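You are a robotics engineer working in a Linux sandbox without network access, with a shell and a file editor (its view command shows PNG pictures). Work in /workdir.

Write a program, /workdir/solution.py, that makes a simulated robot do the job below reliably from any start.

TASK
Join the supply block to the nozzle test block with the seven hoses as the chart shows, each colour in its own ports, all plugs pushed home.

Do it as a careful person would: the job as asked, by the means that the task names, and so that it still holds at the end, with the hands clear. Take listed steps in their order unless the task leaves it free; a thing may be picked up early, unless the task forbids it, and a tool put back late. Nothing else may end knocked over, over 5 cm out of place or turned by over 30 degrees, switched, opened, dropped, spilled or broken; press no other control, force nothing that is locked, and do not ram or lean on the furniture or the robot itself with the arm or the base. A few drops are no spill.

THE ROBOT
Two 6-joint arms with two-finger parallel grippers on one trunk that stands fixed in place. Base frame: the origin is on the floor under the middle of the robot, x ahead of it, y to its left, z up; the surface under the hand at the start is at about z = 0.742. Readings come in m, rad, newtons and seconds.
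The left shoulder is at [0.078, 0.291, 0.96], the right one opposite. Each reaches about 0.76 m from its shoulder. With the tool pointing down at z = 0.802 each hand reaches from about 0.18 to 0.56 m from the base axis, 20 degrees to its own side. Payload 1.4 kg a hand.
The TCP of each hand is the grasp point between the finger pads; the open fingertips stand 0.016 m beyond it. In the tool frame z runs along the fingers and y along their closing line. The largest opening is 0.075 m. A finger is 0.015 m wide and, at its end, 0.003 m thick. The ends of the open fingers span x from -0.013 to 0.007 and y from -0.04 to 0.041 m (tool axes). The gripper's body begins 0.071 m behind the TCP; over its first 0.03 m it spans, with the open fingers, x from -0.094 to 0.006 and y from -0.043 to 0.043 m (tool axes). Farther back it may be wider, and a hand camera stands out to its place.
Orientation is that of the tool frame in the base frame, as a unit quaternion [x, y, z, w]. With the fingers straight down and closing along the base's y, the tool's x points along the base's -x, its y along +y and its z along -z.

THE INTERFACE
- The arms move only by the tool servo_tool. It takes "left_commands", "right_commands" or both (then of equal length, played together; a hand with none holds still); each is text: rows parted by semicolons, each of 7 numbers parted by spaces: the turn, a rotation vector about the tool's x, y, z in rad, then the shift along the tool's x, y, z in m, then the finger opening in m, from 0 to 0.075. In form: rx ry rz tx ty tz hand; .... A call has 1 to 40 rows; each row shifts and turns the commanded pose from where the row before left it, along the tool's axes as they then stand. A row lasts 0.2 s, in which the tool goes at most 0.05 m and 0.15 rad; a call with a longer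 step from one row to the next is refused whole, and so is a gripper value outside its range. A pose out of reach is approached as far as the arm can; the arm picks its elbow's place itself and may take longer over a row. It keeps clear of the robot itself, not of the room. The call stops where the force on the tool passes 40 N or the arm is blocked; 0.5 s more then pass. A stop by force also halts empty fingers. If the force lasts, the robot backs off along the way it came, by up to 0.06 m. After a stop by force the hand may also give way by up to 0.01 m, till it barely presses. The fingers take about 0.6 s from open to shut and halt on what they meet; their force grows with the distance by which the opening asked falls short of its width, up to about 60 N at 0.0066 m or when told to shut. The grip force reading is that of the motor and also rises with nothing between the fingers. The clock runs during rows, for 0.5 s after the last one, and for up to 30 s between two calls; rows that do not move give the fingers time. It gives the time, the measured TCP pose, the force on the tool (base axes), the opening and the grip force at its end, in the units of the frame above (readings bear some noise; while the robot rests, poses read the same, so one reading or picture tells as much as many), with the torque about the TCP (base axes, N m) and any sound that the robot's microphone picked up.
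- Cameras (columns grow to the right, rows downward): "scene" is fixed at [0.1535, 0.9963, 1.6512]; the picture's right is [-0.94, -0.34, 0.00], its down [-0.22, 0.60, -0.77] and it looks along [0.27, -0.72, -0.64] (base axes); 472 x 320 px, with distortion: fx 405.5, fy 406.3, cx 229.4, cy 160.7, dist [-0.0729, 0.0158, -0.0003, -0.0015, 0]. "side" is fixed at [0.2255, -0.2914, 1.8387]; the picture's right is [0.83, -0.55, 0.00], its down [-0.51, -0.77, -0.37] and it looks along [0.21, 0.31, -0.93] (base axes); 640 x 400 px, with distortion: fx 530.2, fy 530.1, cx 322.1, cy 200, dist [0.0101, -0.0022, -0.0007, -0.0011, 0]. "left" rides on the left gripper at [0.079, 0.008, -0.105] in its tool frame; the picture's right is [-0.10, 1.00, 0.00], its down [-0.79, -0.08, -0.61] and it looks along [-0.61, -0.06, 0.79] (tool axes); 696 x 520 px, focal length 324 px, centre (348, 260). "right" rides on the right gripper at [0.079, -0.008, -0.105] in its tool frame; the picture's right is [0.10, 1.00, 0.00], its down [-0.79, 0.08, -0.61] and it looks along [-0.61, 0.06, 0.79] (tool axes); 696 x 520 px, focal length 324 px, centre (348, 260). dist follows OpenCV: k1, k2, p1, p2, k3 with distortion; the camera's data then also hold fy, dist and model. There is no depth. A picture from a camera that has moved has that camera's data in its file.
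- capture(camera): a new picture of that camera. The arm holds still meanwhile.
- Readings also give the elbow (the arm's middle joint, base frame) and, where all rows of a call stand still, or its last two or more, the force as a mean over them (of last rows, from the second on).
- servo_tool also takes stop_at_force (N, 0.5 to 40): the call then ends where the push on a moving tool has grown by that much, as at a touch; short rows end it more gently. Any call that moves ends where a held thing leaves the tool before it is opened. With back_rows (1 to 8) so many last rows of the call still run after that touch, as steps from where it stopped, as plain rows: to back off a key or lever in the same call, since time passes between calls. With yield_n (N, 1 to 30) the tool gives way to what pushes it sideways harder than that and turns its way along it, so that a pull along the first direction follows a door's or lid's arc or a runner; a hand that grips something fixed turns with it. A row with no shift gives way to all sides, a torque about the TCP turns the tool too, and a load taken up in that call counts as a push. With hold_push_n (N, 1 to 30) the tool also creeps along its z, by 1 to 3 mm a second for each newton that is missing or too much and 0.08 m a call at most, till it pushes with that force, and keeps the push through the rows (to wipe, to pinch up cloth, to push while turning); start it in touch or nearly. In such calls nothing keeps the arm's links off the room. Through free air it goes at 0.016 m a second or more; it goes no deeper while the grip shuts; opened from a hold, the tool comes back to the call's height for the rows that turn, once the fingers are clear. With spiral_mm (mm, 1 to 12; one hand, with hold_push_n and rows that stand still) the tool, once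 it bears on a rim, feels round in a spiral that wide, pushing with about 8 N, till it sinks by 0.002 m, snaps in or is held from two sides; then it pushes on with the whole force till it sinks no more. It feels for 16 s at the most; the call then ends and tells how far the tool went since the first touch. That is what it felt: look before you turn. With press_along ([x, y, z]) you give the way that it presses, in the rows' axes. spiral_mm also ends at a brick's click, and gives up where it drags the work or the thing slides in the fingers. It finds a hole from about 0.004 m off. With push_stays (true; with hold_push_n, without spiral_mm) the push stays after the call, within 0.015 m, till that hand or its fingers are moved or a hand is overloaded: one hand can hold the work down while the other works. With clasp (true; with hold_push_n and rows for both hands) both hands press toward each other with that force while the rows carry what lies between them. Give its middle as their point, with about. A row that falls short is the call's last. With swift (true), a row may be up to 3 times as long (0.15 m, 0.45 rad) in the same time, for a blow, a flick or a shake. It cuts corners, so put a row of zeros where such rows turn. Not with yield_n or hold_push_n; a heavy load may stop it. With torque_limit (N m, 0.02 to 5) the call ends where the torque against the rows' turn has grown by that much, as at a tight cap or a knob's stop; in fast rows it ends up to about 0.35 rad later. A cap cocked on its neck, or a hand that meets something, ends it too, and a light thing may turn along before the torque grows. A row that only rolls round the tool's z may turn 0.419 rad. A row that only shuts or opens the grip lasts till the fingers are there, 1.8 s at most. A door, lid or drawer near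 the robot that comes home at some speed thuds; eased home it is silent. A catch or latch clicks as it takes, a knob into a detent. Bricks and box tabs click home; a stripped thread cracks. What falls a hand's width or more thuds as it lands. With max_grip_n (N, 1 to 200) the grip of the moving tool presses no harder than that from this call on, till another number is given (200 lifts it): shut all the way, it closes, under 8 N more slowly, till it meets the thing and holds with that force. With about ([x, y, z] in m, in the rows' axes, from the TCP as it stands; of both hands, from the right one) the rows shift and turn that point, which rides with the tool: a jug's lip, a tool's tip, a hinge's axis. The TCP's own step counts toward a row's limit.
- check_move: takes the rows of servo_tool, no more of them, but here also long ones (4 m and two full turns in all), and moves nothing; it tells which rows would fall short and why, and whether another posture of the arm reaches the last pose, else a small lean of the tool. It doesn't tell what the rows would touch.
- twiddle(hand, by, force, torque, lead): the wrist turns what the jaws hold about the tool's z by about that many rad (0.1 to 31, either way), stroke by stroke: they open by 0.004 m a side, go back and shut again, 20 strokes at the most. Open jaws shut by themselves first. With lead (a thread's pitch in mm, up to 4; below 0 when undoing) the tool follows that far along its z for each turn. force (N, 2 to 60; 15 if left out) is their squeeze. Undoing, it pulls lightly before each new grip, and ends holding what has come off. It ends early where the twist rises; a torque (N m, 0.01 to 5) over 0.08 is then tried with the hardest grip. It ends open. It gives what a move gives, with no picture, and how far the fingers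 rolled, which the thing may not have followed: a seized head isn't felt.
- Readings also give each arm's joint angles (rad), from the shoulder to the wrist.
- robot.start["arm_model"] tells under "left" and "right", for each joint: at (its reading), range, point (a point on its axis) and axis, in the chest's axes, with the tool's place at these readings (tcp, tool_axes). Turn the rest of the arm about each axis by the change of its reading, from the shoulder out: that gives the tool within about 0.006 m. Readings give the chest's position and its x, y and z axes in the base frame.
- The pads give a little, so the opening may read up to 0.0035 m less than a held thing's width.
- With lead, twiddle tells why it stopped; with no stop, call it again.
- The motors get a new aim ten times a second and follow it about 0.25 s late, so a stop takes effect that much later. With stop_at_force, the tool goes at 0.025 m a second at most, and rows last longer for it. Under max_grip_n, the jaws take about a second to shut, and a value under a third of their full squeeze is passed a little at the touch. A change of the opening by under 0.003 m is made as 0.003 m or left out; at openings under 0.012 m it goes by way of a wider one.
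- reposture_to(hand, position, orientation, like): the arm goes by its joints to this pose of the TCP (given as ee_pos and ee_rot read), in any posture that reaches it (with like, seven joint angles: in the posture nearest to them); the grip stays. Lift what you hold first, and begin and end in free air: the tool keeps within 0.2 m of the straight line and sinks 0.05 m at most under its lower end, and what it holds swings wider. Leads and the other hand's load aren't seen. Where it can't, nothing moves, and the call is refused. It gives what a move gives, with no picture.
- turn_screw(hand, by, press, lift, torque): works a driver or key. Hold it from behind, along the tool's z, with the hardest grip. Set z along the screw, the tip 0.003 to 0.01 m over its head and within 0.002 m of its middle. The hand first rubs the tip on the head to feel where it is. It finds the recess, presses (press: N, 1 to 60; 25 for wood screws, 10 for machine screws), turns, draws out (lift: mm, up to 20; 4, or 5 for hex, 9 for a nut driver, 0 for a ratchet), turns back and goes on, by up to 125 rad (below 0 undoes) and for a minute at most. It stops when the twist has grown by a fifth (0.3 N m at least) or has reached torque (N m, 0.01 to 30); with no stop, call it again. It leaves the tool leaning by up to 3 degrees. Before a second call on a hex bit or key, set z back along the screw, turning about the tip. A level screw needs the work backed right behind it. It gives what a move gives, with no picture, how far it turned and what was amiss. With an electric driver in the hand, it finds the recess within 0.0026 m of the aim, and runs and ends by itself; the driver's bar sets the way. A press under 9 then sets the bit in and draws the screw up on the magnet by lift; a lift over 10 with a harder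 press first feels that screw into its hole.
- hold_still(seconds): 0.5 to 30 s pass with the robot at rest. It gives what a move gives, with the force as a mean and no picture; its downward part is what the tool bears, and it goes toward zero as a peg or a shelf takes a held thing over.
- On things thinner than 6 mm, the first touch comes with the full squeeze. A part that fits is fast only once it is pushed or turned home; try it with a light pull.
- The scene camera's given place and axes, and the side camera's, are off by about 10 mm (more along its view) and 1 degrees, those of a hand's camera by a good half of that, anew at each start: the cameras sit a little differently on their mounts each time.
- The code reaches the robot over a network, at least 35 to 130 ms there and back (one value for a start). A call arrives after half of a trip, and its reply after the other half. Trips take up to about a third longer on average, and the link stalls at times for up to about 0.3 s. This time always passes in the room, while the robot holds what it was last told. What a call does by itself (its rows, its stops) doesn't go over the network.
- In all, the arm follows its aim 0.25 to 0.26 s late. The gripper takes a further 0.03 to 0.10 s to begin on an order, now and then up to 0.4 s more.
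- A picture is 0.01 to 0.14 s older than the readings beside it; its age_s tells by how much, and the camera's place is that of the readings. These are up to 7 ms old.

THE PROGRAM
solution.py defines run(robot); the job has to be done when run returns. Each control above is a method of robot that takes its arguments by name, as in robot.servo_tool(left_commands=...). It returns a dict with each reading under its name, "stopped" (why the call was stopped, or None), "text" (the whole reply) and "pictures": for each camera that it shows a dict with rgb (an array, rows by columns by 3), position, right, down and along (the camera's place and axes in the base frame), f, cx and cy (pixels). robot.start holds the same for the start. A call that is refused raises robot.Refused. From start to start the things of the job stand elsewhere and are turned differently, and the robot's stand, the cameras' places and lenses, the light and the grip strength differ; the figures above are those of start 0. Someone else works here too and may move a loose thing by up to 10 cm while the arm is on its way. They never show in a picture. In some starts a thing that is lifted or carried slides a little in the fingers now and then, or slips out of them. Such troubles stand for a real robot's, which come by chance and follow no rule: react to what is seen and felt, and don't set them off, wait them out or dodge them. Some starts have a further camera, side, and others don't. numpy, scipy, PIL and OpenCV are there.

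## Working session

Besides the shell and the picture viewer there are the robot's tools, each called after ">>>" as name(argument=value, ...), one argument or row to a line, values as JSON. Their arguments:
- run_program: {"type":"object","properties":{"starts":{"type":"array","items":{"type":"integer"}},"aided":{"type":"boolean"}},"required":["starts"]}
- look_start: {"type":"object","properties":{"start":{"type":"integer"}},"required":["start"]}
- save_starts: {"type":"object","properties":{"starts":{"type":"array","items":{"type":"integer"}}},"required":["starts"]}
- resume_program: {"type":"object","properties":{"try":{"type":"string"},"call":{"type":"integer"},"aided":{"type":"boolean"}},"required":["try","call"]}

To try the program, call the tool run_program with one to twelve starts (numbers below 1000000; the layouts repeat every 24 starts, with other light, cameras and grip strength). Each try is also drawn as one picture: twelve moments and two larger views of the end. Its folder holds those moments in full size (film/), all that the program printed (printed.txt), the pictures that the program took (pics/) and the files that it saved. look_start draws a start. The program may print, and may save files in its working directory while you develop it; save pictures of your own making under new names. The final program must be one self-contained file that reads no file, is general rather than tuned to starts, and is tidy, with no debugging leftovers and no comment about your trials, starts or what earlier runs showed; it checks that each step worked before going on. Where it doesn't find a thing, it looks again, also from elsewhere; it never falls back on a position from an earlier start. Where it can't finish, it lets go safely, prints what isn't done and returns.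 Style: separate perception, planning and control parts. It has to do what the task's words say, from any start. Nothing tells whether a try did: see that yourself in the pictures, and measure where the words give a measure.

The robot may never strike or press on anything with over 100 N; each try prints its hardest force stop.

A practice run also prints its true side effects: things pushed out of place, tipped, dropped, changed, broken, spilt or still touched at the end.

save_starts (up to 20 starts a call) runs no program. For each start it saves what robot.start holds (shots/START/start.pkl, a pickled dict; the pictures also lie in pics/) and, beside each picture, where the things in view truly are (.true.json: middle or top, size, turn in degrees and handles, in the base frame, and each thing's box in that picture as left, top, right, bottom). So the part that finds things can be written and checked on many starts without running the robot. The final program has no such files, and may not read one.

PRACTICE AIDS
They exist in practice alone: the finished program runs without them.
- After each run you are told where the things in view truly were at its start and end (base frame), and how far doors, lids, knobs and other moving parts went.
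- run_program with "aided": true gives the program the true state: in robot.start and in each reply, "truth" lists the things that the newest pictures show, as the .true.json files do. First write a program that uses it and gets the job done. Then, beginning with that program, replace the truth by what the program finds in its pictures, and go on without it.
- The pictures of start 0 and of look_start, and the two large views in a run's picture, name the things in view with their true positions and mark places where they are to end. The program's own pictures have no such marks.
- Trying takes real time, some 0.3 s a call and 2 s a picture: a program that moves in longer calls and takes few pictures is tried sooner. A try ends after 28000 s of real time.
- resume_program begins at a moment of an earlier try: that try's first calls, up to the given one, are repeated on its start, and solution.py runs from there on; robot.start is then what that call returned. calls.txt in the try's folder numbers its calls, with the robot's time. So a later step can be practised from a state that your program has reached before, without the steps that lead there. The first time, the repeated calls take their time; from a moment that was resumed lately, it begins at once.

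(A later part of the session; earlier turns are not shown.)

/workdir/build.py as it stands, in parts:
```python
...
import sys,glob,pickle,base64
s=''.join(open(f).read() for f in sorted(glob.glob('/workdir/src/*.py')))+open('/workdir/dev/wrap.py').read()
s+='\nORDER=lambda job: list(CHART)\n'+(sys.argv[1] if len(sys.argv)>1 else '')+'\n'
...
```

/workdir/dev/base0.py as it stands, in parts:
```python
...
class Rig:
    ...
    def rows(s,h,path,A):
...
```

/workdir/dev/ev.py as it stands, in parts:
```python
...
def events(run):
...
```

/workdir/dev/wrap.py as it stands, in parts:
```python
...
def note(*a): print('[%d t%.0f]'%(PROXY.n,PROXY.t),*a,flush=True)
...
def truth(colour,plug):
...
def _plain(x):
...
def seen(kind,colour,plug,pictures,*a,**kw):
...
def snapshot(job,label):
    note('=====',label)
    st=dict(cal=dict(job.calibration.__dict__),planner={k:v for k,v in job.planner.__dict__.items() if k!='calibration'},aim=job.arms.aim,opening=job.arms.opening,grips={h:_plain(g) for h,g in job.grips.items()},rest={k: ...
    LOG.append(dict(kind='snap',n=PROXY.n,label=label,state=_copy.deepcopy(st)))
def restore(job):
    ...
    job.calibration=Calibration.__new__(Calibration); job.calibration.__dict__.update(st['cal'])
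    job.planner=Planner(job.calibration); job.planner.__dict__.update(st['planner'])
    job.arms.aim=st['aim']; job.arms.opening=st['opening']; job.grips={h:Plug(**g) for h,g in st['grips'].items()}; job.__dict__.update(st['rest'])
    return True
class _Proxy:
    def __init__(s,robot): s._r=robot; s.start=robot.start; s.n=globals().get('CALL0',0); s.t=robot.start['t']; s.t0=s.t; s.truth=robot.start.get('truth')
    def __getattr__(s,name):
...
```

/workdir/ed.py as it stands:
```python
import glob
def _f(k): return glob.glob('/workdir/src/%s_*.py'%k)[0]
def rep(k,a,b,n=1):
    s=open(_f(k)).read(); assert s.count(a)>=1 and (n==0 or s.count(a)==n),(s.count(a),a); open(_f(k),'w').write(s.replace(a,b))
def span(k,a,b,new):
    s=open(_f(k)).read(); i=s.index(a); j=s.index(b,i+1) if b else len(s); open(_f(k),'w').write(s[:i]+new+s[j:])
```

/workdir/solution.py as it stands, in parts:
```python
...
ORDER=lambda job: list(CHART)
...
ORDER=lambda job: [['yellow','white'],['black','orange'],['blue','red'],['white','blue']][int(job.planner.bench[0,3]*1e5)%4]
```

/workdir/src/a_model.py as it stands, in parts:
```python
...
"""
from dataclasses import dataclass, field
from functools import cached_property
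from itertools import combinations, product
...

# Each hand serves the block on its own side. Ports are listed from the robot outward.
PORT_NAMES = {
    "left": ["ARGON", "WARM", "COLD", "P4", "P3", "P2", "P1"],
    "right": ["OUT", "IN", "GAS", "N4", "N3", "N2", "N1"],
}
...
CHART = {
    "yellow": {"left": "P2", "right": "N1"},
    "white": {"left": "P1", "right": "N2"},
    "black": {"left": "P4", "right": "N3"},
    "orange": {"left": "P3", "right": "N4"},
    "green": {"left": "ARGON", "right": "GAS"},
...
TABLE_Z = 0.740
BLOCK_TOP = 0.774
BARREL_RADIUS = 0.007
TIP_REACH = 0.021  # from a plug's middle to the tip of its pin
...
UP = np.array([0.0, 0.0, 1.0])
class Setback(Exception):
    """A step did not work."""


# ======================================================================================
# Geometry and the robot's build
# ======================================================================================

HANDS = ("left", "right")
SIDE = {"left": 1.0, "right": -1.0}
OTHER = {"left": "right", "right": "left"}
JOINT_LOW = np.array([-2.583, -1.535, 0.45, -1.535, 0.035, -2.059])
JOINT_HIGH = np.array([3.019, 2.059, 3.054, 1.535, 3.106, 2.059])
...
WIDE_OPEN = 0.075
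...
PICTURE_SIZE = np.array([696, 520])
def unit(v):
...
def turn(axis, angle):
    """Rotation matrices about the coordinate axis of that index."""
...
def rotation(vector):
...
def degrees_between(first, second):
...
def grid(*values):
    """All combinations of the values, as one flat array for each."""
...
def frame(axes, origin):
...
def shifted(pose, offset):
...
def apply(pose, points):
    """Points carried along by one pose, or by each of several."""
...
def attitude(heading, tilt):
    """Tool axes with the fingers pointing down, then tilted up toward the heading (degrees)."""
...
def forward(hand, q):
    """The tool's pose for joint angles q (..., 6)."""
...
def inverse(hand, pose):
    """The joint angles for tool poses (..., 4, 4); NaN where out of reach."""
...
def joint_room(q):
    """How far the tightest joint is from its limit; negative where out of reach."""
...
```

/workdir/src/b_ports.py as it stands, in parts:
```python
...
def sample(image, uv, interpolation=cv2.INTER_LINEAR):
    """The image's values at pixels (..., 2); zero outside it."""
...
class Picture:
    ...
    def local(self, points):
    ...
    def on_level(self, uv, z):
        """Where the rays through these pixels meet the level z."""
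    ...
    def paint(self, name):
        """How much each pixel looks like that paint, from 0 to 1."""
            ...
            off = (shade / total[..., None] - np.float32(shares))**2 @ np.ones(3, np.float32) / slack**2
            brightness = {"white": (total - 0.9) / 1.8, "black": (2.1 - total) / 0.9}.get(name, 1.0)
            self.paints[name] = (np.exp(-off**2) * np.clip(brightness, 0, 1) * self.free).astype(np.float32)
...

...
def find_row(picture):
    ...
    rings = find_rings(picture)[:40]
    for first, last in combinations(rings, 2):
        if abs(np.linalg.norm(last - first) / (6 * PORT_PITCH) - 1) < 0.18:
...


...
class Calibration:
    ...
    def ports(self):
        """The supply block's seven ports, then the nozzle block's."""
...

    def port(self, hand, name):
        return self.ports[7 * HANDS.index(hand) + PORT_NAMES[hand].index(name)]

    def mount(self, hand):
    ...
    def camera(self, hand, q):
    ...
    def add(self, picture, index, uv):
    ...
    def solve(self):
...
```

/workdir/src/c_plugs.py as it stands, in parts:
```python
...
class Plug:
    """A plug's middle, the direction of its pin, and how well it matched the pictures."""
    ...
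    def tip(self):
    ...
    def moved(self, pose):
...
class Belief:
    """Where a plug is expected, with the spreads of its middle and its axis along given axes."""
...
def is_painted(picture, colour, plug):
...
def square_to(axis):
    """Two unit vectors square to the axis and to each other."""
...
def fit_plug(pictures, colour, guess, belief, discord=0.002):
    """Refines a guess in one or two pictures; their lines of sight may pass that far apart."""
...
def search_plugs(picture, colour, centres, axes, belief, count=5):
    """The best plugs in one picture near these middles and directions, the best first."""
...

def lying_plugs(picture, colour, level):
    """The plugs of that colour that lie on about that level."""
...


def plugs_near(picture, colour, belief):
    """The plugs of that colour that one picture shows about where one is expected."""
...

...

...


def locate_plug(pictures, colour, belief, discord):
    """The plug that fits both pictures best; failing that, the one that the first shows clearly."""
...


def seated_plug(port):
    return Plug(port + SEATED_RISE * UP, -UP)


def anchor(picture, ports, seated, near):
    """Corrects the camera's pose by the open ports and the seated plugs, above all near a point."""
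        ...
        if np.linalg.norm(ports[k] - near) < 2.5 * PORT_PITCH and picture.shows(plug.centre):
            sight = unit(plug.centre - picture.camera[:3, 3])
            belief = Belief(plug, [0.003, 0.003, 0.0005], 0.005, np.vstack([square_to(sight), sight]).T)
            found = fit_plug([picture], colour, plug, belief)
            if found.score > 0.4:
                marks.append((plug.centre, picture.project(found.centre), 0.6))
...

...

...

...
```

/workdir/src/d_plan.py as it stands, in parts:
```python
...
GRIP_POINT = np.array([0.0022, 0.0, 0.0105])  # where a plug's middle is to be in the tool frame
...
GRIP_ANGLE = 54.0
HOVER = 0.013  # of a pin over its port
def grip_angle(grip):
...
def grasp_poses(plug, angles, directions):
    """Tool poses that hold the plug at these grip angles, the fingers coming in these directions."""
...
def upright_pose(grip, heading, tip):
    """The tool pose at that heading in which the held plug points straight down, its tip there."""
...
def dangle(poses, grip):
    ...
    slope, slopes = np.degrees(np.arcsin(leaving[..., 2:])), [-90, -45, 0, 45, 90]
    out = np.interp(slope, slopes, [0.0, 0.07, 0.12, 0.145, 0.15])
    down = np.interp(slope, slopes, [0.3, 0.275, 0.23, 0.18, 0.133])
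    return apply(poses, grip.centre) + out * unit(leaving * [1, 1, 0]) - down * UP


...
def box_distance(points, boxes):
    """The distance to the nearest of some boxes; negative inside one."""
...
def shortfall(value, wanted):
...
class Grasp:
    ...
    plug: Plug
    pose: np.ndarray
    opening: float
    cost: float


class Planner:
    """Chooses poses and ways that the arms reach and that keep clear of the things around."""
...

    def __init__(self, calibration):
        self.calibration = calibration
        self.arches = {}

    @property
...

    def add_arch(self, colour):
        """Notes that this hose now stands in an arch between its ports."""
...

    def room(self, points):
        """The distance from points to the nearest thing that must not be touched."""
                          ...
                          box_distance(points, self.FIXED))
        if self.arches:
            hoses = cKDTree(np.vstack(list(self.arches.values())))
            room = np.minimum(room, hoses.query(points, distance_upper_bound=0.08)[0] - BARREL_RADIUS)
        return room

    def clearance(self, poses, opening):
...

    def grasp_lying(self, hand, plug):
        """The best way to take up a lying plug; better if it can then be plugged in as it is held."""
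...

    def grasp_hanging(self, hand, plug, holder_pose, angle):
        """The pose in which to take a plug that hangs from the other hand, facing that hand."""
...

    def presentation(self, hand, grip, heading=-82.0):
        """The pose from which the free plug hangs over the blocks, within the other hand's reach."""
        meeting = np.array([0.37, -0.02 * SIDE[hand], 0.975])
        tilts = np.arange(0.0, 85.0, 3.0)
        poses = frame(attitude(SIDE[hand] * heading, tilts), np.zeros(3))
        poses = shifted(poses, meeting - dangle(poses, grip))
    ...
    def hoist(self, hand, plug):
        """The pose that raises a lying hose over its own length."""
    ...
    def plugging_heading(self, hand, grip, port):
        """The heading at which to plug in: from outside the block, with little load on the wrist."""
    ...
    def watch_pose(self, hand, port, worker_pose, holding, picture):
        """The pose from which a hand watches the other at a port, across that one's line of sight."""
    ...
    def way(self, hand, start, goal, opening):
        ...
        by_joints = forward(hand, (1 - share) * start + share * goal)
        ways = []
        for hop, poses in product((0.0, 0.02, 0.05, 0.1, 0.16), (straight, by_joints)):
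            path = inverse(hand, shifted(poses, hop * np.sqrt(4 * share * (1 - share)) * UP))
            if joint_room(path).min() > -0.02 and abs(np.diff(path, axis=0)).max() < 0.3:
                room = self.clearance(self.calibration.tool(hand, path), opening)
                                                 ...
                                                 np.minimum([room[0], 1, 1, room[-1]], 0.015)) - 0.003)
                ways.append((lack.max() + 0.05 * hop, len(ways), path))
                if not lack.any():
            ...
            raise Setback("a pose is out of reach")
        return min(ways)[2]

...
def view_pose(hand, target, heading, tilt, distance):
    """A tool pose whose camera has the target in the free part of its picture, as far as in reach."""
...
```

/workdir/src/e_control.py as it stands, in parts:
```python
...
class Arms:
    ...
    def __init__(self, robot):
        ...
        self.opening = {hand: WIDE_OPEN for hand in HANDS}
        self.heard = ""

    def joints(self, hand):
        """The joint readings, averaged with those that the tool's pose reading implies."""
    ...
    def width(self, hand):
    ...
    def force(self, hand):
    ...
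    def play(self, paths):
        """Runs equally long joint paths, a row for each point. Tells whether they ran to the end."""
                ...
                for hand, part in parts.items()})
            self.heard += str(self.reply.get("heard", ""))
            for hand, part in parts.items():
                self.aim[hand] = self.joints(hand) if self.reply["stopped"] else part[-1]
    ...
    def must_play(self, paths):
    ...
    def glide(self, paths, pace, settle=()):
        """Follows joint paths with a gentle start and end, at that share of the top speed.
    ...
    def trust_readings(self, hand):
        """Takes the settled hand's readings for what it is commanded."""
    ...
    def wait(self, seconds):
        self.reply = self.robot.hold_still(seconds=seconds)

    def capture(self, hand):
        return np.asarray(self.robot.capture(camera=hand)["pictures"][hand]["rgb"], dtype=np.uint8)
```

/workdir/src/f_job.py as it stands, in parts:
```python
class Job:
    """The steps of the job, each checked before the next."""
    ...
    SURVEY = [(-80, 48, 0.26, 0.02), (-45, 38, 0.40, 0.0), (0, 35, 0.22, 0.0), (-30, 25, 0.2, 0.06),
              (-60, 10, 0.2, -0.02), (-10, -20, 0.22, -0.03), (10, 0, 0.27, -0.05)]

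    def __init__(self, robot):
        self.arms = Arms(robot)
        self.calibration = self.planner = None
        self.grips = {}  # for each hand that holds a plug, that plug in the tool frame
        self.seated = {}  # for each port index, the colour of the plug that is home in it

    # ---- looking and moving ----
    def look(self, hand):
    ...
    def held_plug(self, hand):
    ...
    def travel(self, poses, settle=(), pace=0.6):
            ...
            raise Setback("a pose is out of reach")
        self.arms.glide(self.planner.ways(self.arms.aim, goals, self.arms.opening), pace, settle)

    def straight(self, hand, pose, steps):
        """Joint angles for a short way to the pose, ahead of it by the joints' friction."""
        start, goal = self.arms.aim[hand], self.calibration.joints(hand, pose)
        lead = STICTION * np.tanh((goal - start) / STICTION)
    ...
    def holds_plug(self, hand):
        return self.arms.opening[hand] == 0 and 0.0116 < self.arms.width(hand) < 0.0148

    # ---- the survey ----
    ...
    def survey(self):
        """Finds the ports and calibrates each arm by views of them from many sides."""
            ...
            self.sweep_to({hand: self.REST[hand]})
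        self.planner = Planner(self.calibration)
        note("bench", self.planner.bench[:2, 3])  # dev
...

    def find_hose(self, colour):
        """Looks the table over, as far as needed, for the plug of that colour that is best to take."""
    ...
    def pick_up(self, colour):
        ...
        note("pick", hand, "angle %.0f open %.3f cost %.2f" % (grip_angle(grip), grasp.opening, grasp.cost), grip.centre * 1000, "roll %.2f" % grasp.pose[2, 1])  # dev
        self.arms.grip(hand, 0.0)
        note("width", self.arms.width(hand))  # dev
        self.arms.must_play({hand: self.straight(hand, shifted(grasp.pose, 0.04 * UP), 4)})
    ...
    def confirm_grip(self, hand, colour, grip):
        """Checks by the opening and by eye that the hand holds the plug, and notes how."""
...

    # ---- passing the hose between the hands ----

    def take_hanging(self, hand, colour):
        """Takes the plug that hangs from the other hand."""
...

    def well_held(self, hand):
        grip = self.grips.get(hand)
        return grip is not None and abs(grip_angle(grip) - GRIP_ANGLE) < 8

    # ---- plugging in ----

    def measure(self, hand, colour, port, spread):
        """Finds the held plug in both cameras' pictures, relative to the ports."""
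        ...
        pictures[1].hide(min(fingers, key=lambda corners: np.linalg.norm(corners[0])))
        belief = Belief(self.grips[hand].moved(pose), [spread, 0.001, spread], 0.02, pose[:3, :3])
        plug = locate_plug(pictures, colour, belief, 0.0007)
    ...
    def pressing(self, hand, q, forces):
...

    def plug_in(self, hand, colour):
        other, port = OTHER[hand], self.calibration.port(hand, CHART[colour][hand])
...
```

```bash
cd /workdir; python3 - <<'E'
from ed import *
# ---- model
rep('a','''from dataclasses import dataclass, field
''','''from collections import Counter
from dataclasses import dataclass, field
''')
rep('a','''HANDS = ("left", "right")
SIDE = {"left": 1.0, "right": -1.0}
OTHER = {"left": "right", "right": "left"}
JOINT_LOW''','''JOINT_LOW''')
rep('a','''# Each hand serves the block''','''HANDS = ("left", "right")
SIDE = {"left": 1.0, "right": -1.0}
OTHER = {"left": "right", "right": "left"}
# Each hand serves the block''')
rep('a','''    """A step did not work."""
''','''    """A step did not work."""


def port_index(hand, colour):
    """The number, among all fourteen, of the port for that hose on that hand's block."""
    return 7 * HANDS.index(hand) + PORT_NAMES[hand].index(CHART[colour][hand])
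''')
rep('b','''    def port(self, hand, name):
        return self.ports[7 * HANDS.index(hand) + PORT_NAMES[hand].index(name)]
''','''    def port(self, hand, colour):
        return self.ports[port_index(hand, colour)]
''')
rep('b','''{"white": (total - 0.9) / 1.8, "black": (2.1 - total) / 0.9}''','''{"white": np.maximum((total - 0.9) / 1.8, 0.2), "black": (2.1 - total) / 0.9}''')
# ---- plugs
span('c','def lying_plugs','def plugs_near','''def lying_plugs(picture, colour, floor):
    """The plugs of that colour that lie flat on these points of the table and the blocks."""
    belief = Belief(Plug(floor[0], np.zeros(3)), np.inf, [np.inf, np.inf, 0.06])
    plugs = []
    for level in (TABLE_Z, BLOCK_TOP):
        centres = floor[floor[:, 2] == level] + BARREL_RADIUS * UP
        belief = Belief(Plug(centres[0], np.zeros(3)), [np.inf, np.inf, 0.003], [np.inf, np.inf, 0.06])
        plugs += search_plugs(picture, colour, centres, turn(2, np.arange(24) * np.pi / 12)[:, :, 0], belief)
    rays = [unit(picture.local(plug.centre)) for plug in plugs]
    return [plug for plug, ray in zip(plugs, rays)
            if all(other.score <= plug.score or degrees_between(ray, to_other) > 2 for other, to_other in zip(plugs, rays))]


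'''.replace('''    belief = Belief(Plug(floor[0], np.zeros(3)), np.inf, [np.inf, np.inf, 0.06])
''',''))
span('c','def locate_plug','def seated_plug','''def pair_plugs(pictures, first, second, discord):
    """The plugs in space that a sighting in each picture may show, the best first."""
    eyes = np.array([picture.camera[:3, 3] for picture in pictures])
    plugs = []
    for pair in product(first, second):
        rays = np.array([plug.centre for plug in pair]) - eyes
        scales = np.linalg.lstsq(rays.T * [1, -1], eyes[1] - eyes[0], rcond=None)[0]
        ends = eyes + scales[:, None] * rays
        if np.linalg.norm(ends[0] - ends[1]) < 0.002 + 3 * discord and abs(scales - 1).max() < 0.15:
            # Each picture tells little of how the plug leans along its line of sight.
            normals = unit(np.cross(rays, [plug.axis for plug in pair]))
            axis = np.linalg.solve(normals.T @ normals + 0.03 * np.eye(3), pair[0].axis + pair[1].axis)
            plugs.append(Plug(ends[0], unit(axis), pair[0].score + pair[1].score))
    return sorted(plugs, key=lambda plug: -plug.score)


def locate_plug(pictures, colour, belief, discord):
    """The plug that fits both pictures best; failing that, the one that the first shows clearly."""
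    first, second = (plugs_near(picture, colour, belief) for picture in pictures)
    guesses = pair_plugs(pictures, first, second, discord)[:2] + first[:1] + [belief.plug]
    fits = [fit_plug(pictures, colour, guess, belief, discord) for guess in guesses]
    fits += [Plug(plug.centre, plug.axis, 0.7 * plug.score) for plug in first[:1]]
    return max(fits, key=lambda plug: plug.score)


def fallen_plugs(pictures, colour):
    """The plugs of that colour that both pictures show, however they lie, lean or hang."""
    headings, slopes = grid(np.arange(0, 360, 18), np.arange(15, 140, 25))
    axes = np.vstack([attitude(headings, slopes)[:, :, 2], -UP])
    belief = Belief(Plug(UP, UP), np.inf, np.inf)
    sightings = []
    for picture in pictures:
        uv = 2.0 * np.argwhere(cv2.erode(picture.paint(colour), np.ones((5, 5)))[::2, ::2] > 0.3)[:, ::-1]
        uv = uv[sample(cv2.dilate(picture.paint("brass"), np.ones((51, 51))), uv) > 0.3]
        uv = uv[::1 + len(uv) // 3000]
        centres = np.vstack([picture.on_level(uv, TABLE_Z + rise) for rise in (0.01, 0.04, 0.08, 0.12)])
        sightings.append(search_plugs(picture, colour, centres, axes, belief, count=8))
    return [fit_plug(pictures, colour, guess, belief, 0.003) for guess in pair_plugs(pictures, *sightings, 0.003)[:4]]


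''')
# ---- control
rep('e','''        self.heard = ""

    def joints''','''        self.sounds = Counter()

    def _listen(self, reply):
        self.sounds.update(sound for sound in ("snap", "pop") if sound in str(reply.get("heard")))
        return reply

    def joints''')
rep('e','''        self.heard = ""
        for first''','''        for first''')
rep('e','''            self.heard += str(self.reply.get("heard", ""))
''','''            self._listen(self.reply)
''')
rep('e','self.reply = self.robot.hold_still(seconds=seconds)','self.reply = self._listen(self.robot.hold_still(seconds=seconds))')
rep('e','''        return np.asarray(self.robot.capture(camera=hand)["pictures"][hand]["rgb"], dtype=np.uint8)''','''        reply = self._listen(self.robot.capture(camera=hand))
        return np.asarray(reply["pictures"][hand]["rgb"], dtype=np.uint8)''')
# ---- planning
rep('d','''[0.0, 0.07, 0.12, 0.145, 0.15]''','''[0.0, 0.07, 0.12, 0.14, 0.138]''')
rep('d','''[0.3, 0.275, 0.23, 0.18, 0.133]''','''[0.3, 0.275, 0.23, 0.183, 0.141]''')
rep('d','''    def __init__(self, calibration):
        self.calibration = calibration
        self.arches = {}
''','''    def __init__(self, calibration, seated):
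        self.calibration = calibration
        self.seated = seated
''')
span('d','    def add_arch','    def room','''    def floor(self):
        """Closely spaced points on the table and on the blocks' tops."""
        points = np.column_stack(grid(np.arange(0.1, 0.8, 0.002), np.arange(-0.5, 0.5, 0.002), [TABLE_Z]))
        points[box_distance(apply(np.linalg.inv(self.bench), points), self.BENCH[:2]) < 0, 2] = BLOCK_TOP
        return points

    def arches(self):
        """Points on the seated plugs, and on their hoses up to the top of the arch."""
        angle, points = np.linspace(0, np.pi / 2, 15)[:, None], []
        for index, colour in self.seated.items():
            port = self.calibration.ports[index]
            middle = np.mean([self.calibration.port(hand, colour) for hand in HANDS], axis=0)
            points += [port + 0.008 * UP, port + 0.02 * UP,
                       middle + (port - middle) * np.cos(angle) + (0.034 + 0.098 * np.sin(angle)) * UP]
        return np.vstack(points)

''')
rep('d','''        if self.arches:
            hoses = cKDTree(np.vstack(list(self.arches.values())))
            room = np.minimum(room, hoses.query(points, distance_upper_bound=0.08)[0] - BARREL_RADIUS)''','''        if self.seated:
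            room = np.minimum(room, cKDTree(self.arches()).query(points, distance_upper_bound=0.08)[0] - BARREL_RADIUS)''')
rep('d','''    pose: np.ndarray
    opening: float
''','''    pose: np.ndarray
    back: np.ndarray  # the direction from which the fingers come
    opening: float
''')
span('d','    def grasp_lying','    def grasp_hanging','''    def grasp_lying(self, hand, plug, openings=(0.028, 0.022)):
        """The best way to take up a loose plug; better if it can then be plugged in as it is held."""
        flat = abs(plug.axis[2]) < 0.5
        angles, rolls, skews = grid([GRIP_ANGLE + 2, 68, 80, 92, 105, -75, -90, -105] + [] * flat + [25, 40, -25, -45] * (not flat),
                                    np.radians(np.arange(-24, 25, 8) if flat else np.arange(-180, 180, 20)),
                                    np.radians(np.arange(-16, 17, 8) if flat else [0]))
        ahead = rotation(rolls[:, None] * plug.axis) @ unit(plug.axis * plug.axis[2] - UP + [1e-4, 0, 0])
        # The closing fingers turn a plug that lies a little askew between them.
        poses = frame(turn(2, skews), plug.centre - turn(2, skews) @ plug.centre) @ grasp_poses(plug, angles, ahead)
        back = np.tile(UP, (len(poses), 1)) if flat else -poses[:, :3, 2]
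        reach = np.minimum(self.reach(hand, poses), self.reach(hand, shifted(poses, 0.06 * back)))
        cost = (1.0 * (angles != GRIP_ANGLE + 2) + 1.0 * (angles < 0) + 0.004 * abs(abs(angles) - 75)
                + 4 * poses[:, 2, 1]**2 + 4 * skews**2 + 3 * shortfall(reach, 0.15) + 100 * (reach < 0.03) + (not flat))
        grasps = []
        for opening, risk in zip(openings, (0.0, 0.3)):
            tight = shortfall(self.clearance(shifted(poses, 0.006 * UP), opening), 0.004)
            blocked = shortfall(self.clearance(shifted(poses, 0.045 * back), 0.05), 0.004)
            total = cost + risk * (1 + 5 * abs(skews)) + 400 * tight + 100 * blocked
            best = total.argmin()
            grasps.append(Grasp(hand, plug, poses[best], back[best], opening, total[best]))
        return min(grasps, key=lambda grasp: grasp.cost)

'''.replace(' + [] * flat',''))
rep('d','''        meeting = np.array([0.37, -0.02 * SIDE[hand], 0.975])
        tilts = np.arange(0.0, 85.0, 3.0)
''','''        meeting = np.array([0.37, -0.02 * SIDE[hand], 0.963])
        # Tilted further, the hose would fall over backward.
        tilts = np.linspace(0.0, np.clip(grip_angle(grip) % 360 - 9, 0, 84), 25)
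''')
span('d','        ways = []\n        for hop','            if joint_room(path)','''        outward = unit(np.array([-0.4, SIDE[hand], 0.7]))
        hops = [0 * UP] + [size * way for size in (0.02, 0.05, 0.1, 0.16) for way in (UP, outward)]
        ways = []
        for hop, poses in product(hops, (straight, by_joints)):
            path = inverse(hand, shifted(poses, hop * np.sqrt(4 * share * (1 - share))))
''')
rep('d','lack.max() + 0.05 * hop,','lack.max() + 0.05 * np.linalg.norm(hop),')
rep('d','''        return min(ways)[2]''','''        if min(ways)[0] > 0.006: note("tight way", hand, min(ways)[:2])  # dev
        return min(ways)[2]''')
# ---- job
rep('f','''        self.seated = {}  # for each port index, the colour of the plug that is home in it
''','''        self.spoilt = set()  # the hands that have to take their plug anew
        self.seated = {}  # for each port index, the colour of the plug that is home in it
        self.tried = {colour: [] for colour in CHART}  # the grasps tried on each hose
''')
rep('f','Planner(self.calibration)','Planner(self.calibration, self.seated)')
rep('f','''pace, settle)

    def straight''','''pace, settle)
        if not all(self.holds_plug(hand) for hand in self.grips):
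            raise Setback("a plug slipped from the fingers")

    def straight''')
rep('f','''        return self.arms.opening[hand] == 0 and 0.0116 < self.arms.width(hand) < 0.0148
''','''        return self.arms.opening[hand] == 0 and 0.0105 < self.arms.width(hand) < 0.0148

    def draw_back(self, hand, offset):
        """Moves the hand straight into free air, and lets it settle there."""
        shares = np.linspace(0, 1, 6)[:, None]
        path = inverse(hand, shifted(forward(hand, self.arms.aim[hand]), shares * offset))
        self.arms.glide({hand: np.vstack([self.arms.aim[hand], self.arms.aim[hand], path[joint_room(path) > 0]])}, 0.3, [hand])
        self.arms.trust_readings(hand)
''')
span('f','    def find_hose','    # ---- passing','''    def sightings(self, colour):
        """Looks the table and the blocks over; for each view, the loose plugs of that colour."""
        first = "left" if CHART[colour]["left"].startswith("P") else "right"
        views = list(product((first, OTHER[first]), self.SEARCH))
        views.insert(0 if self.tried[colour] else len(self.SEARCH), (None, None))
        for hand, view in views:
            self.arms.opening.update(left=WIDE_OPEN, right=WIDE_OPEN)
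            if hand:
                x, y, heading, tilt = view
                target = apply(self.planner.bench, [x, SIDE[hand] * y, TABLE_Z])
                self.travel({**self.REST, hand: self.planner.overlook(hand, target, heading, tilt, 0.31)})
                self.arms.wait(0.5)
                pictures = [self.look(hand)]
                plugs = [plug for plug in lying_plugs(pictures[0], colour, self.planner.floor()) if plug.score > 0.5]
            else:
                target = apply(self.planner.bench, [-0.04, 0.0, BLOCK_TOP])
                self.travel({hand: self.planner.overlook(hand, target, -70, 20, 0.34) for hand in HANDS})
                self.arms.wait(0.5)
                pictures = [self.look(hand) for hand in HANDS]
                plugs = [plug for plug in fallen_plugs(pictures, colour) if plug.score > 0.42]
            plugs = [plug for plug in plugs if is_painted(pictures[0], colour, plug)]
            for plug in plugs: seen("lying" if hand else "fallen", colour, plug, pictures, plug.centre.round(3))  # dev
            yield plugs

    def find_hose(self, colour):
        """The best grasp on a plug of that colour; the longer the search, the poorer it may be."""
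        best = None
        for number, plugs in enumerate(self.sightings(colour)):
            for hand, plug in product(HANDS, plugs):
                grasp = self.planner.grasp_lying(hand, plug)
                grasp.cost += sum(1 + (old.hand == hand) for old in self.tried[colour][:-1]
                                  if np.linalg.norm(old.plug.centre - plug.centre) < 0.03)
                if not best or grasp.cost < best.cost:
                    best = grasp
            if best: note("best cost %.2f" % best.cost, best.hand)  # dev
            if best and best.cost < 2.0 + number:
                return best
        raise Setback("the hose was not found within reach")

    def pick_up(self, colour):
        grasp = self.find_hose(colour)
        hand = grasp.hand
        self.tried[colour].append(grasp)
        self.arms.opening[hand] = 0.05
        self.travel({**self.REST, hand: shifted(grasp.pose, 0.05 * grasp.back)}, [hand])
        self.arms.trust_readings(hand)
        picture = self.look(hand)
        axes = np.vstack([square_to(grasp.back), grasp.back]).T
        plugs = plugs_near(picture, colour, Belief(grasp.plug, [0.008, 0.008, 0.002], [0.3, 0.3, 0.06], axes))
        if plugs: seen("close", colour, plugs[0], [picture])  # dev
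        if not plugs or plugs[0].score < 0.42 or not is_painted(picture, colour, plugs[0]):
            raise Setback("the plug is no longer where it was seen")
        # A narrow opening slips in between the plug and a hose that lies against it.
        grasp = self.planner.grasp_lying(hand, plugs[0], (0.028, 0.022) if len(self.tried[colour]) % 2 else (0.019,))
        self.arms.opening[hand] = grasp.opening
        self.travel({hand: shifted(grasp.pose, 0.024 * grasp.back)}, [hand])
        self.arms.must_play({hand: self.straight(hand, shifted(grasp.pose, -0.002 * grasp.back), 5)})
        grip = grasp.plug.moved(np.linalg.inv(self.pose(hand)))
        note("pick", hand, "angle %.0f open %.3f cost %.2f" % (grip_angle(grip), grasp.opening, grasp.cost), (grip.centre * 1000).round(1), "roll %.2f" % grasp.pose[2, 1])  # dev
        self.close_on(hand, colour, grip)
        self.travel({hand: shifted(grasp.pose, 0.05 * grasp.back)}, pace=0.3)
        self.travel({hand: self.planner.hoist(hand, grasp.plug)}, pace=0.5)

    def close_on(self, hand, colour, grip):
        """Shuts the fingers; checks by their opening and by eye that they hold the plug, and notes how."""
        self.arms.grip(hand, 0.0)
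        picture, pose = self.look(hand), self.pose(hand)
        grip = Plug(grip.centre * [1, 0, 1], unit(grip.axis * [1, 0, 1]))
        belief = Belief(grip.moved(pose), [0.003, 0.001, 0.003], 0.02, pose[:3, :3])
        plug = max(plugs_near(picture, colour, belief) + [fit_plug([picture], colour, belief.plug, belief)],
                   key=lambda plug: plug.score)
        g = plug.moved(np.linalg.inv(pose)); seen("held", colour, plug, [picture], "w %.4f angle %.0f" % (self.arms.width(hand), grip_angle(grip)), (g.centre * 1000).round(1), belief=belief)  # dev
        if not self.holds_plug(hand) or self.arms.width(hand) < 0.0116 or plug.score < 0.18:
            raise Setback("the fingers did not close on the plug")
        self.grips[hand] = Plug(apply(np.linalg.inv(pose), plug.centre), grip.axis)
        self.spoilt.discard(hand)

''')
rep('f','''                self.arms.grip(hand, 0.0)
                self.confirm_grip(hand, colour, Plug(GRIP_POINT, grip.axis))''','''                self.close_on(hand, colour, Plug(GRIP_POINT, grip.axis))''')
rep('f','''0.27, -0.05)]
''','''0.27, -0.05)]
    # Where to look for hoses, from the middle of the ports, with heading and tilt.
    SEARCH = [(-0.11, 0.2, 0, -10), (0.0, 0.2, -60, 5), (0.16, 0.2, 0, 20), (0.0, 0.0, -60, 5),
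              (-0.11, 0.33, 0, -10), (-0.16, 0.03, -30, -5)]
''')
span('f','    def well_held','    # ---- plugging','''    def well_held(self, hand):
        """Whether the hand can plug in without taking its plug anew."""
        grip = self.grips.get(hand)
        return (grip is not None and hand not in self.spoilt and -7 < grip_angle(grip) - GRIP_ANGLE < 11
                and (grip.centre - GRIP_POINT) @ grip.axis > -0.0045)

''')
rep('f','''[spread, 0.001, spread], 0.02, pose[:3, :3])''','''[spread, 0.001, spread], [0.035, 0.015, 0.035], pose[:3, :3])''')
span('f','    def plug_in',None,'''    def take_places(self, hand, colour):
        """Brings the plug over its port, and the other hand to where it can watch."""
        other, port = OTHER[hand], self.calibration.port(hand, colour)
        heading = self.planner.plugging_heading(hand, self.grips[hand], port)
        pose = upright_pose(self.grips[hand], heading, port + HOVER * UP)
        blank = self.calibration.picture(other, np.zeros((*PICTURE_SIZE[::-1], 3)), self.arms.joints(other), self.arms.width(other))
        watch = self.planner.watch_pose(other, port, pose, other in self.grips, blank)
        note("plug in", hand, "heading", heading)  # dev
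        self.travel({hand: shifted(pose, 0.004 * UP), other: watch}, [hand], 0.5)
        self.arms.trust_readings(hand)
        return heading

    def plug_in(self, hand, colour):
        """Sets the pin down till it is seen in the hole, and pushes till it snaps."""
        port, heading = self.calibration.port(hand, colour), self.take_places(hand, colour)
        aimed = self.measure(hand, colour, port, 0.003).moved(np.linalg.inv(self.pose(hand)))
        nudge, leans, snaps = np.zeros(3), [0, 0, 4, -4], self.arms.sounds["snap"]
        for attempt in range(10):
            if not self.well_held(hand) or not leans:
                break
            note("nudge", (nudge * 1000).round(1), "aim %.1f" % grip_angle(aimed), leans[0])  # dev
            axis = turn(1, np.radians(leans[0])) @ aimed.axis
            pose = upright_pose(Plug(aimed.tip - TIP_REACH * axis, axis), heading, port + nudge)
            self.travel({hand: shifted(pose, HOVER * UP)}, [hand], 0.3)
            descent = self.straight(hand, shifted(pose, -0.002 * UP), 4)
            resting = descent[-1]
            self.arms.must_play({hand: np.vstack([descent, self.pressing(hand, resting, [2, 4, 6])])})
            plug = self.measure(hand, colour, port, 0.0015)
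            miss, depth = (port - plug.tip) * [1, 1, 0], port[2] - plug.tip[2]
            if np.linalg.norm(miss) < (0.003 if depth > 0.001 else 0.0011):
                self.arms.play({hand: self.pressing(hand, resting, self.STROKE)})
                note("stroke", self.arms.force(hand), truth(colour, plug))  # dev
                if self.arms.sounds["snap"] > snaps:
                    self.seated[port_index(hand, colour)] = colour
                    self.let_go(hand, pose)
                    return
                leans.pop(0)
                # With the pin in the hole, the barrel's place tells how the plug leans.
                plug.axis, miss = unit(plug.axis + unit(port - plug.centre)), miss / 2
            self.arms.must_play({hand: np.vstack([resting, self.calibration.joints(hand, shifted(pose, HOVER * UP))])})
            nudge += (0.6 if attempt else 0.8) * miss
            axis = unit(0.3 * aimed.axis + 0.7 * plug.axis @ pose[:3, :3])
            aimed = Plug(aimed.tip - TIP_REACH * axis, axis)
        self.spoilt.add(hand)
        raise Setback("the plug did not snap in")

    def let_go(self, hand, pose):
        """Opens the fingers round a seated plug and draws them back."""
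        self.arms.play({hand: [self.calibration.joints(hand, shifted(pose, -0.009 * UP))]})
        del self.grips[hand]
        self.arms.grip(hand, 0.03)
        self.draw_back(hand, 0.025 * UP - 0.035 * unit(pose[:3, 2] * [1, 1, 0]))

    def unplug(self, hand, colour):
        """Pulls a seated plug out again, to get at the other end of its hose."""
        index, port = port_index(hand, colour), self.calibration.port(hand, colour)
        grip, plug = Plug(GRIP_POINT, turn(1, np.radians(GRIP_ANGLE)) @ UP), seated_plug(port)
        others = Planner(self.calibration, {k: c for k, c in self.seated.items() if k != index})
        pose = upright_pose(grip, others.plugging_heading(hand, grip, port), plug.tip)
        self.arms.opening[hand] = 0.03
        self.travel({hand: shifted(pose, 0.015 * UP - 0.03 * unit(pose[:3, 2] * [1, 1, 0]))}, [hand])
        self.arms.trust_readings(hand)
        found = find_seated(self.look(hand), colour, port, 0.004)
        if found.score > 0.3:
            pose = shifted(pose, found.centre - plug.centre)
        self.arms.must_play({hand: self.straight(hand, pose, 6)})
        self.close_on(hand, colour, grip)
        del self.seated[index]
        self.draw_back(hand, 0.07 * UP)
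        note("unplugged", self.held_plug(hand).centre - plug.centre, self.arms.width(hand))  # dev
        if OTHER[hand] not in self.grips:
            self.travel({hand: self.planner.hoist(hand, plug)}, pace=0.4)

    # ---- the whole job ----

    def open_ends(self, colour):
        return [hand for hand in HANDS if port_index(hand, colour) not in self.seated]

    def connect(self, colour):
        """Does whatever that hose still needs."""
        ends = self.open_ends(colour)
        if len(ends) == 1 and not self.well_held(ends[0]):
            self.travel({ends[0]: shifted(self.pose(ends[0]), 0.01 * UP) if ends[0] in self.grips else self.REST[ends[0]]})
            self.unplug(OTHER[ends[0]], colour)
        if not self.grips:
            self.pick_up(colour)
        for _ in range(4):
            lacking = [hand for hand in self.open_ends(colour) if not self.well_held(hand)]
            if lacking:
                self.take_hanging(min(lacking, key=self.grips.__contains__), colour)
        snapshot(self, "held " + colour)  # dev
        for hand in self.open_ends(colour):
            self.plug_in(hand, colour)

    def recover(self):
        """After a setback: lets go of all but a firmly held plug, and brings the hands into free air."""
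        for hand in HANDS:
            if not self.holds_plug(hand):
                self.grips.pop(hand, None)
            if hand not in self.grips and not self.arms.opening[hand]:
                self.arms.grip(hand, 0.03)
            with suppress(Setback):
                self.draw_back(hand, np.array([0.0, 0.01 * SIDE[hand], 0.03]) * (self.pose(hand)[2, 3] < 0.95))

    def inspect(self):
        """Looks at each block, and drops from the record the plugs that are no longer in it."""
        for hand in HANDS:
            unseen = [colour for colour in CHART if hand not in self.open_ends(colour)]
            for heading in (-85, -55):
                if unseen:
                    row = self.calibration.rows[HANDS.index(hand)]
                    self.arms.opening[hand] = WIDE_OPEN
                    self.travel({**self.REST, hand: self.planner.overlook(hand, np.append(row[:2], BLOCK_TOP), heading, 35, 0.24)})
                    self.arms.wait(0.5)
                    picture = self.look(hand)
                    for colour in list(unseen):
                        plug = find_seated(picture, colour, self.calibration.port(hand, colour), 0.003)
                        seen("seated", colour, plug, [picture], ((plug.centre - self.calibration.port(hand, colour)) * 1000).round(1))  # dev

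    def work(self):
        for colour in ORDER(self):
            snapshot(self, "hose " + colour)  # dev
            for _ in range(5):
                if not self.open_ends(colour):
                    break
                try:
                    self.connect(colour)
                except Setback as setback:
                    note("SETBACK", setback)  # dev
                    snapshot(self, "setback")  # dev
                    self.recover()
            if self.grips:
                return
        self.inspect()
        self.travel(self.REST)


def run(robot):
    job = Job(robot)
    if not restore(job):  # dev
        job.survey()
    job.work()
''')
rep('f','''    # Where to look for hoses''','''    STROKE = [10, 14, 18, 22, 26, 29, 31, 33, 28, 23, 18, 13, 8, 4]  # N, row by row
    # Where to look for hoses''')
rep('a','from dataclasses','from contextlib import suppress\nfrom dataclasses')
rep('c','''def anchor(''','''def find_seated(picture, colour, port, spread):
    """The plug that stands in a port, with the picture displaced by about that much."""
    plug = seated_plug(port)
    sight = unit(plug.centre - picture.camera[:3, 3])
    belief = Belief(plug, [spread, spread, 0.0005], 0.005, np.vstack([square_to(sight), sight]).T)
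    return fit_plug([picture], colour, plug, belief)


def anchor(''')
rep('c','''            sight = unit(plug.centre - picture.camera[:3, 3])
            belief = Belief(plug, [0.003, 0.003, 0.0005], 0.005, np.vstack([square_to(sight), sight]).T)
            found = fit_plug([picture], colour, plug, belief)
''','''            found = find_seated(picture, colour, ports[k], 0.003)
''')
rep('d','''    def grasp_lying''','''    def overlook(self, hand, target, heading, tilt, distance):
        """A pose that views the target, from farther off where the hand would else be near a thing."""
        poses = np.array([view_pose(hand, target, heading, tilt, distance + more) for more in (0.0, 0.03, 0.06, 0.1)])
        return poses[shortfall(self.clearance(poses, WIDE_OPEN), 0.025).argmin()]

    def grasp_lying''')
s=open('dev/wrap.py').read()
s=s.replace("planner={k:v for k,v in job.planner.__dict__.items() if k!='calibration'},","").replace("if k not in('arms','calibration','planner','grips')}","if k not in('arms','calibration','planner','grips','tried')},tried={c:[(g.hand,_plain(g.plug)) for g in v] for c,v in job.tried.items()}")
s=s.replace("    job.planner=Planner(job.calibration); job.planner.__dict__.update(st['planner'])\n","")
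s=s.replace("job.__dict__.update(st['rest'])\n","job.__dict__.update(st['rest'])\n    job.planner=Planner(job.calibration,job.seated); job.tried={c:[Grasp(h,Plug(**p),None,None,0,0) for h,p in v] for c,v in st['tried'].items()}\n    if st.get('label')=='setback': job.recover()\n")
s=s.replace("st=dict(cal=","st=dict(label=label,cal=")
open('dev/wrap.py','w').write(s)
E
cd dev; export OMP_NUM_THREADS=1; cat > t.py <<'E'
from ev import *
import time
for v,pics,cal in events('028_start42'):
    P=Planner(cal,{3:'black',11:'black'})
    if v['kind']=='lying':
        t=time.time(); ps=lying_plugs(pics()[0],v['colour'],P.floor()); print([(p.centre.round(3),round(p.score,2)) for p in ps],time.time()-t)
        t=time.time(); g=P.grasp_lying('left',ps[0]); print(g.cost,g.back,time.time()-t)
        g=P.grasp_lying('left',Plug(np.array([.38,-.06,.80]),-UP)); print(g.cost,g.back,time.time()-t)
    if v['kind']=='port' and v['n']==132:
        t=time.time();print(fallen_plugs(pics(),'black'),time.time()-t)
        print(P.overlook('left',apply(P.bench,[0,0,TABLE_Z]),-60,5,.31))
E
python3 t.py
```

```text
[(array([0.289, 0.097, 0.746]), np.float64(0.71)), (array([0.587, 0.075, 0.746]), np.float64(0.58)), (array([ 0.297, -0.129,  0.748]), np.float64(0.43)), (array([ 0.382, -0.106,  0.78 ]), np.float64(0.4)), (array([ 0.45 , -0.103,  0.781]), np.float64(0.34)), (array([ 0.443, -0.173,  0.782]), np.float64(0.34)), (array([ 0.346, -0.104,  0.781]), np.float64(0.33))] 0.7495064735412598
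0.3879282382225392 [0. 0. 1.] 0.38048315048217773
1.076 [-0.779  -0.2835  0.5592] 0.6767599582672119
[(array([0.289, 0.097, 0.746]), np.float64(0.71)), (array([0.587, 0.075, 0.746]), np.float64(0.58)), (array([ 0.297, -0.129,  0.748]), np.float64(0.43)), (array([ 0.382, -0.106,  0.78 ]), np.float64(0.4)), (array([ 0.45 , -0.103,  0.781]), np.float64(0.34)), (array([ 0.443, -0.173,  0.782]), np.float64(0.34)), (array([ 0.346, -0.104,  0.781]), np.float64(0.33))] 0.7133901119232178
0.3879282382225392 [0. 0. 1.] 0.3372781276702881
1.076 [-0.779  -0.2835  0.5592] 0.6439039707183838
[(array([0.323, 0.126, 0.746]), np.float64(0.67)), (array([0.62 , 0.132, 0.747]), np.float64(0.58))] 0.3290867805480957
0.07600000030896502 [0. 0. 1.] 0.3204159736633301
1.076 [-0.779  -0.2835  0.5592] 0.6074352264404297
[(array([0.323, 0.126, 0.746]), np.float64(0.67)), (array([0.62 , 0.132, 0.747]), np.float64(0.58))] 0.40421509742736816
0.07600000030896502 [0. 0. 1.] 0.35280585289001465
1.076 [-0.779  -0.2835  0.5592] 0.6505556106567383
[Plug(centre=array([ 0.4762, -0.1236,  0.7854]), axis=array([-0.0342,  0.0493, -0.9982]), score=np.float64(0.5799079894505277))] 1.4513523578643799
[[-0.4782  0.866   0.1462  0.397 ]
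 [ 0.8282  0.5    -0.2532 -0.0352]
 [-0.2924  0.     -0.9563  0.9606]
 [ 0.      0.      0.      1.    ]]
```

```bash
cd /workdir; python3 build.py "TMAX=800"; python3 -m pyflakes solution.py 2>/dev/null | head
```

```text
(no output)
```

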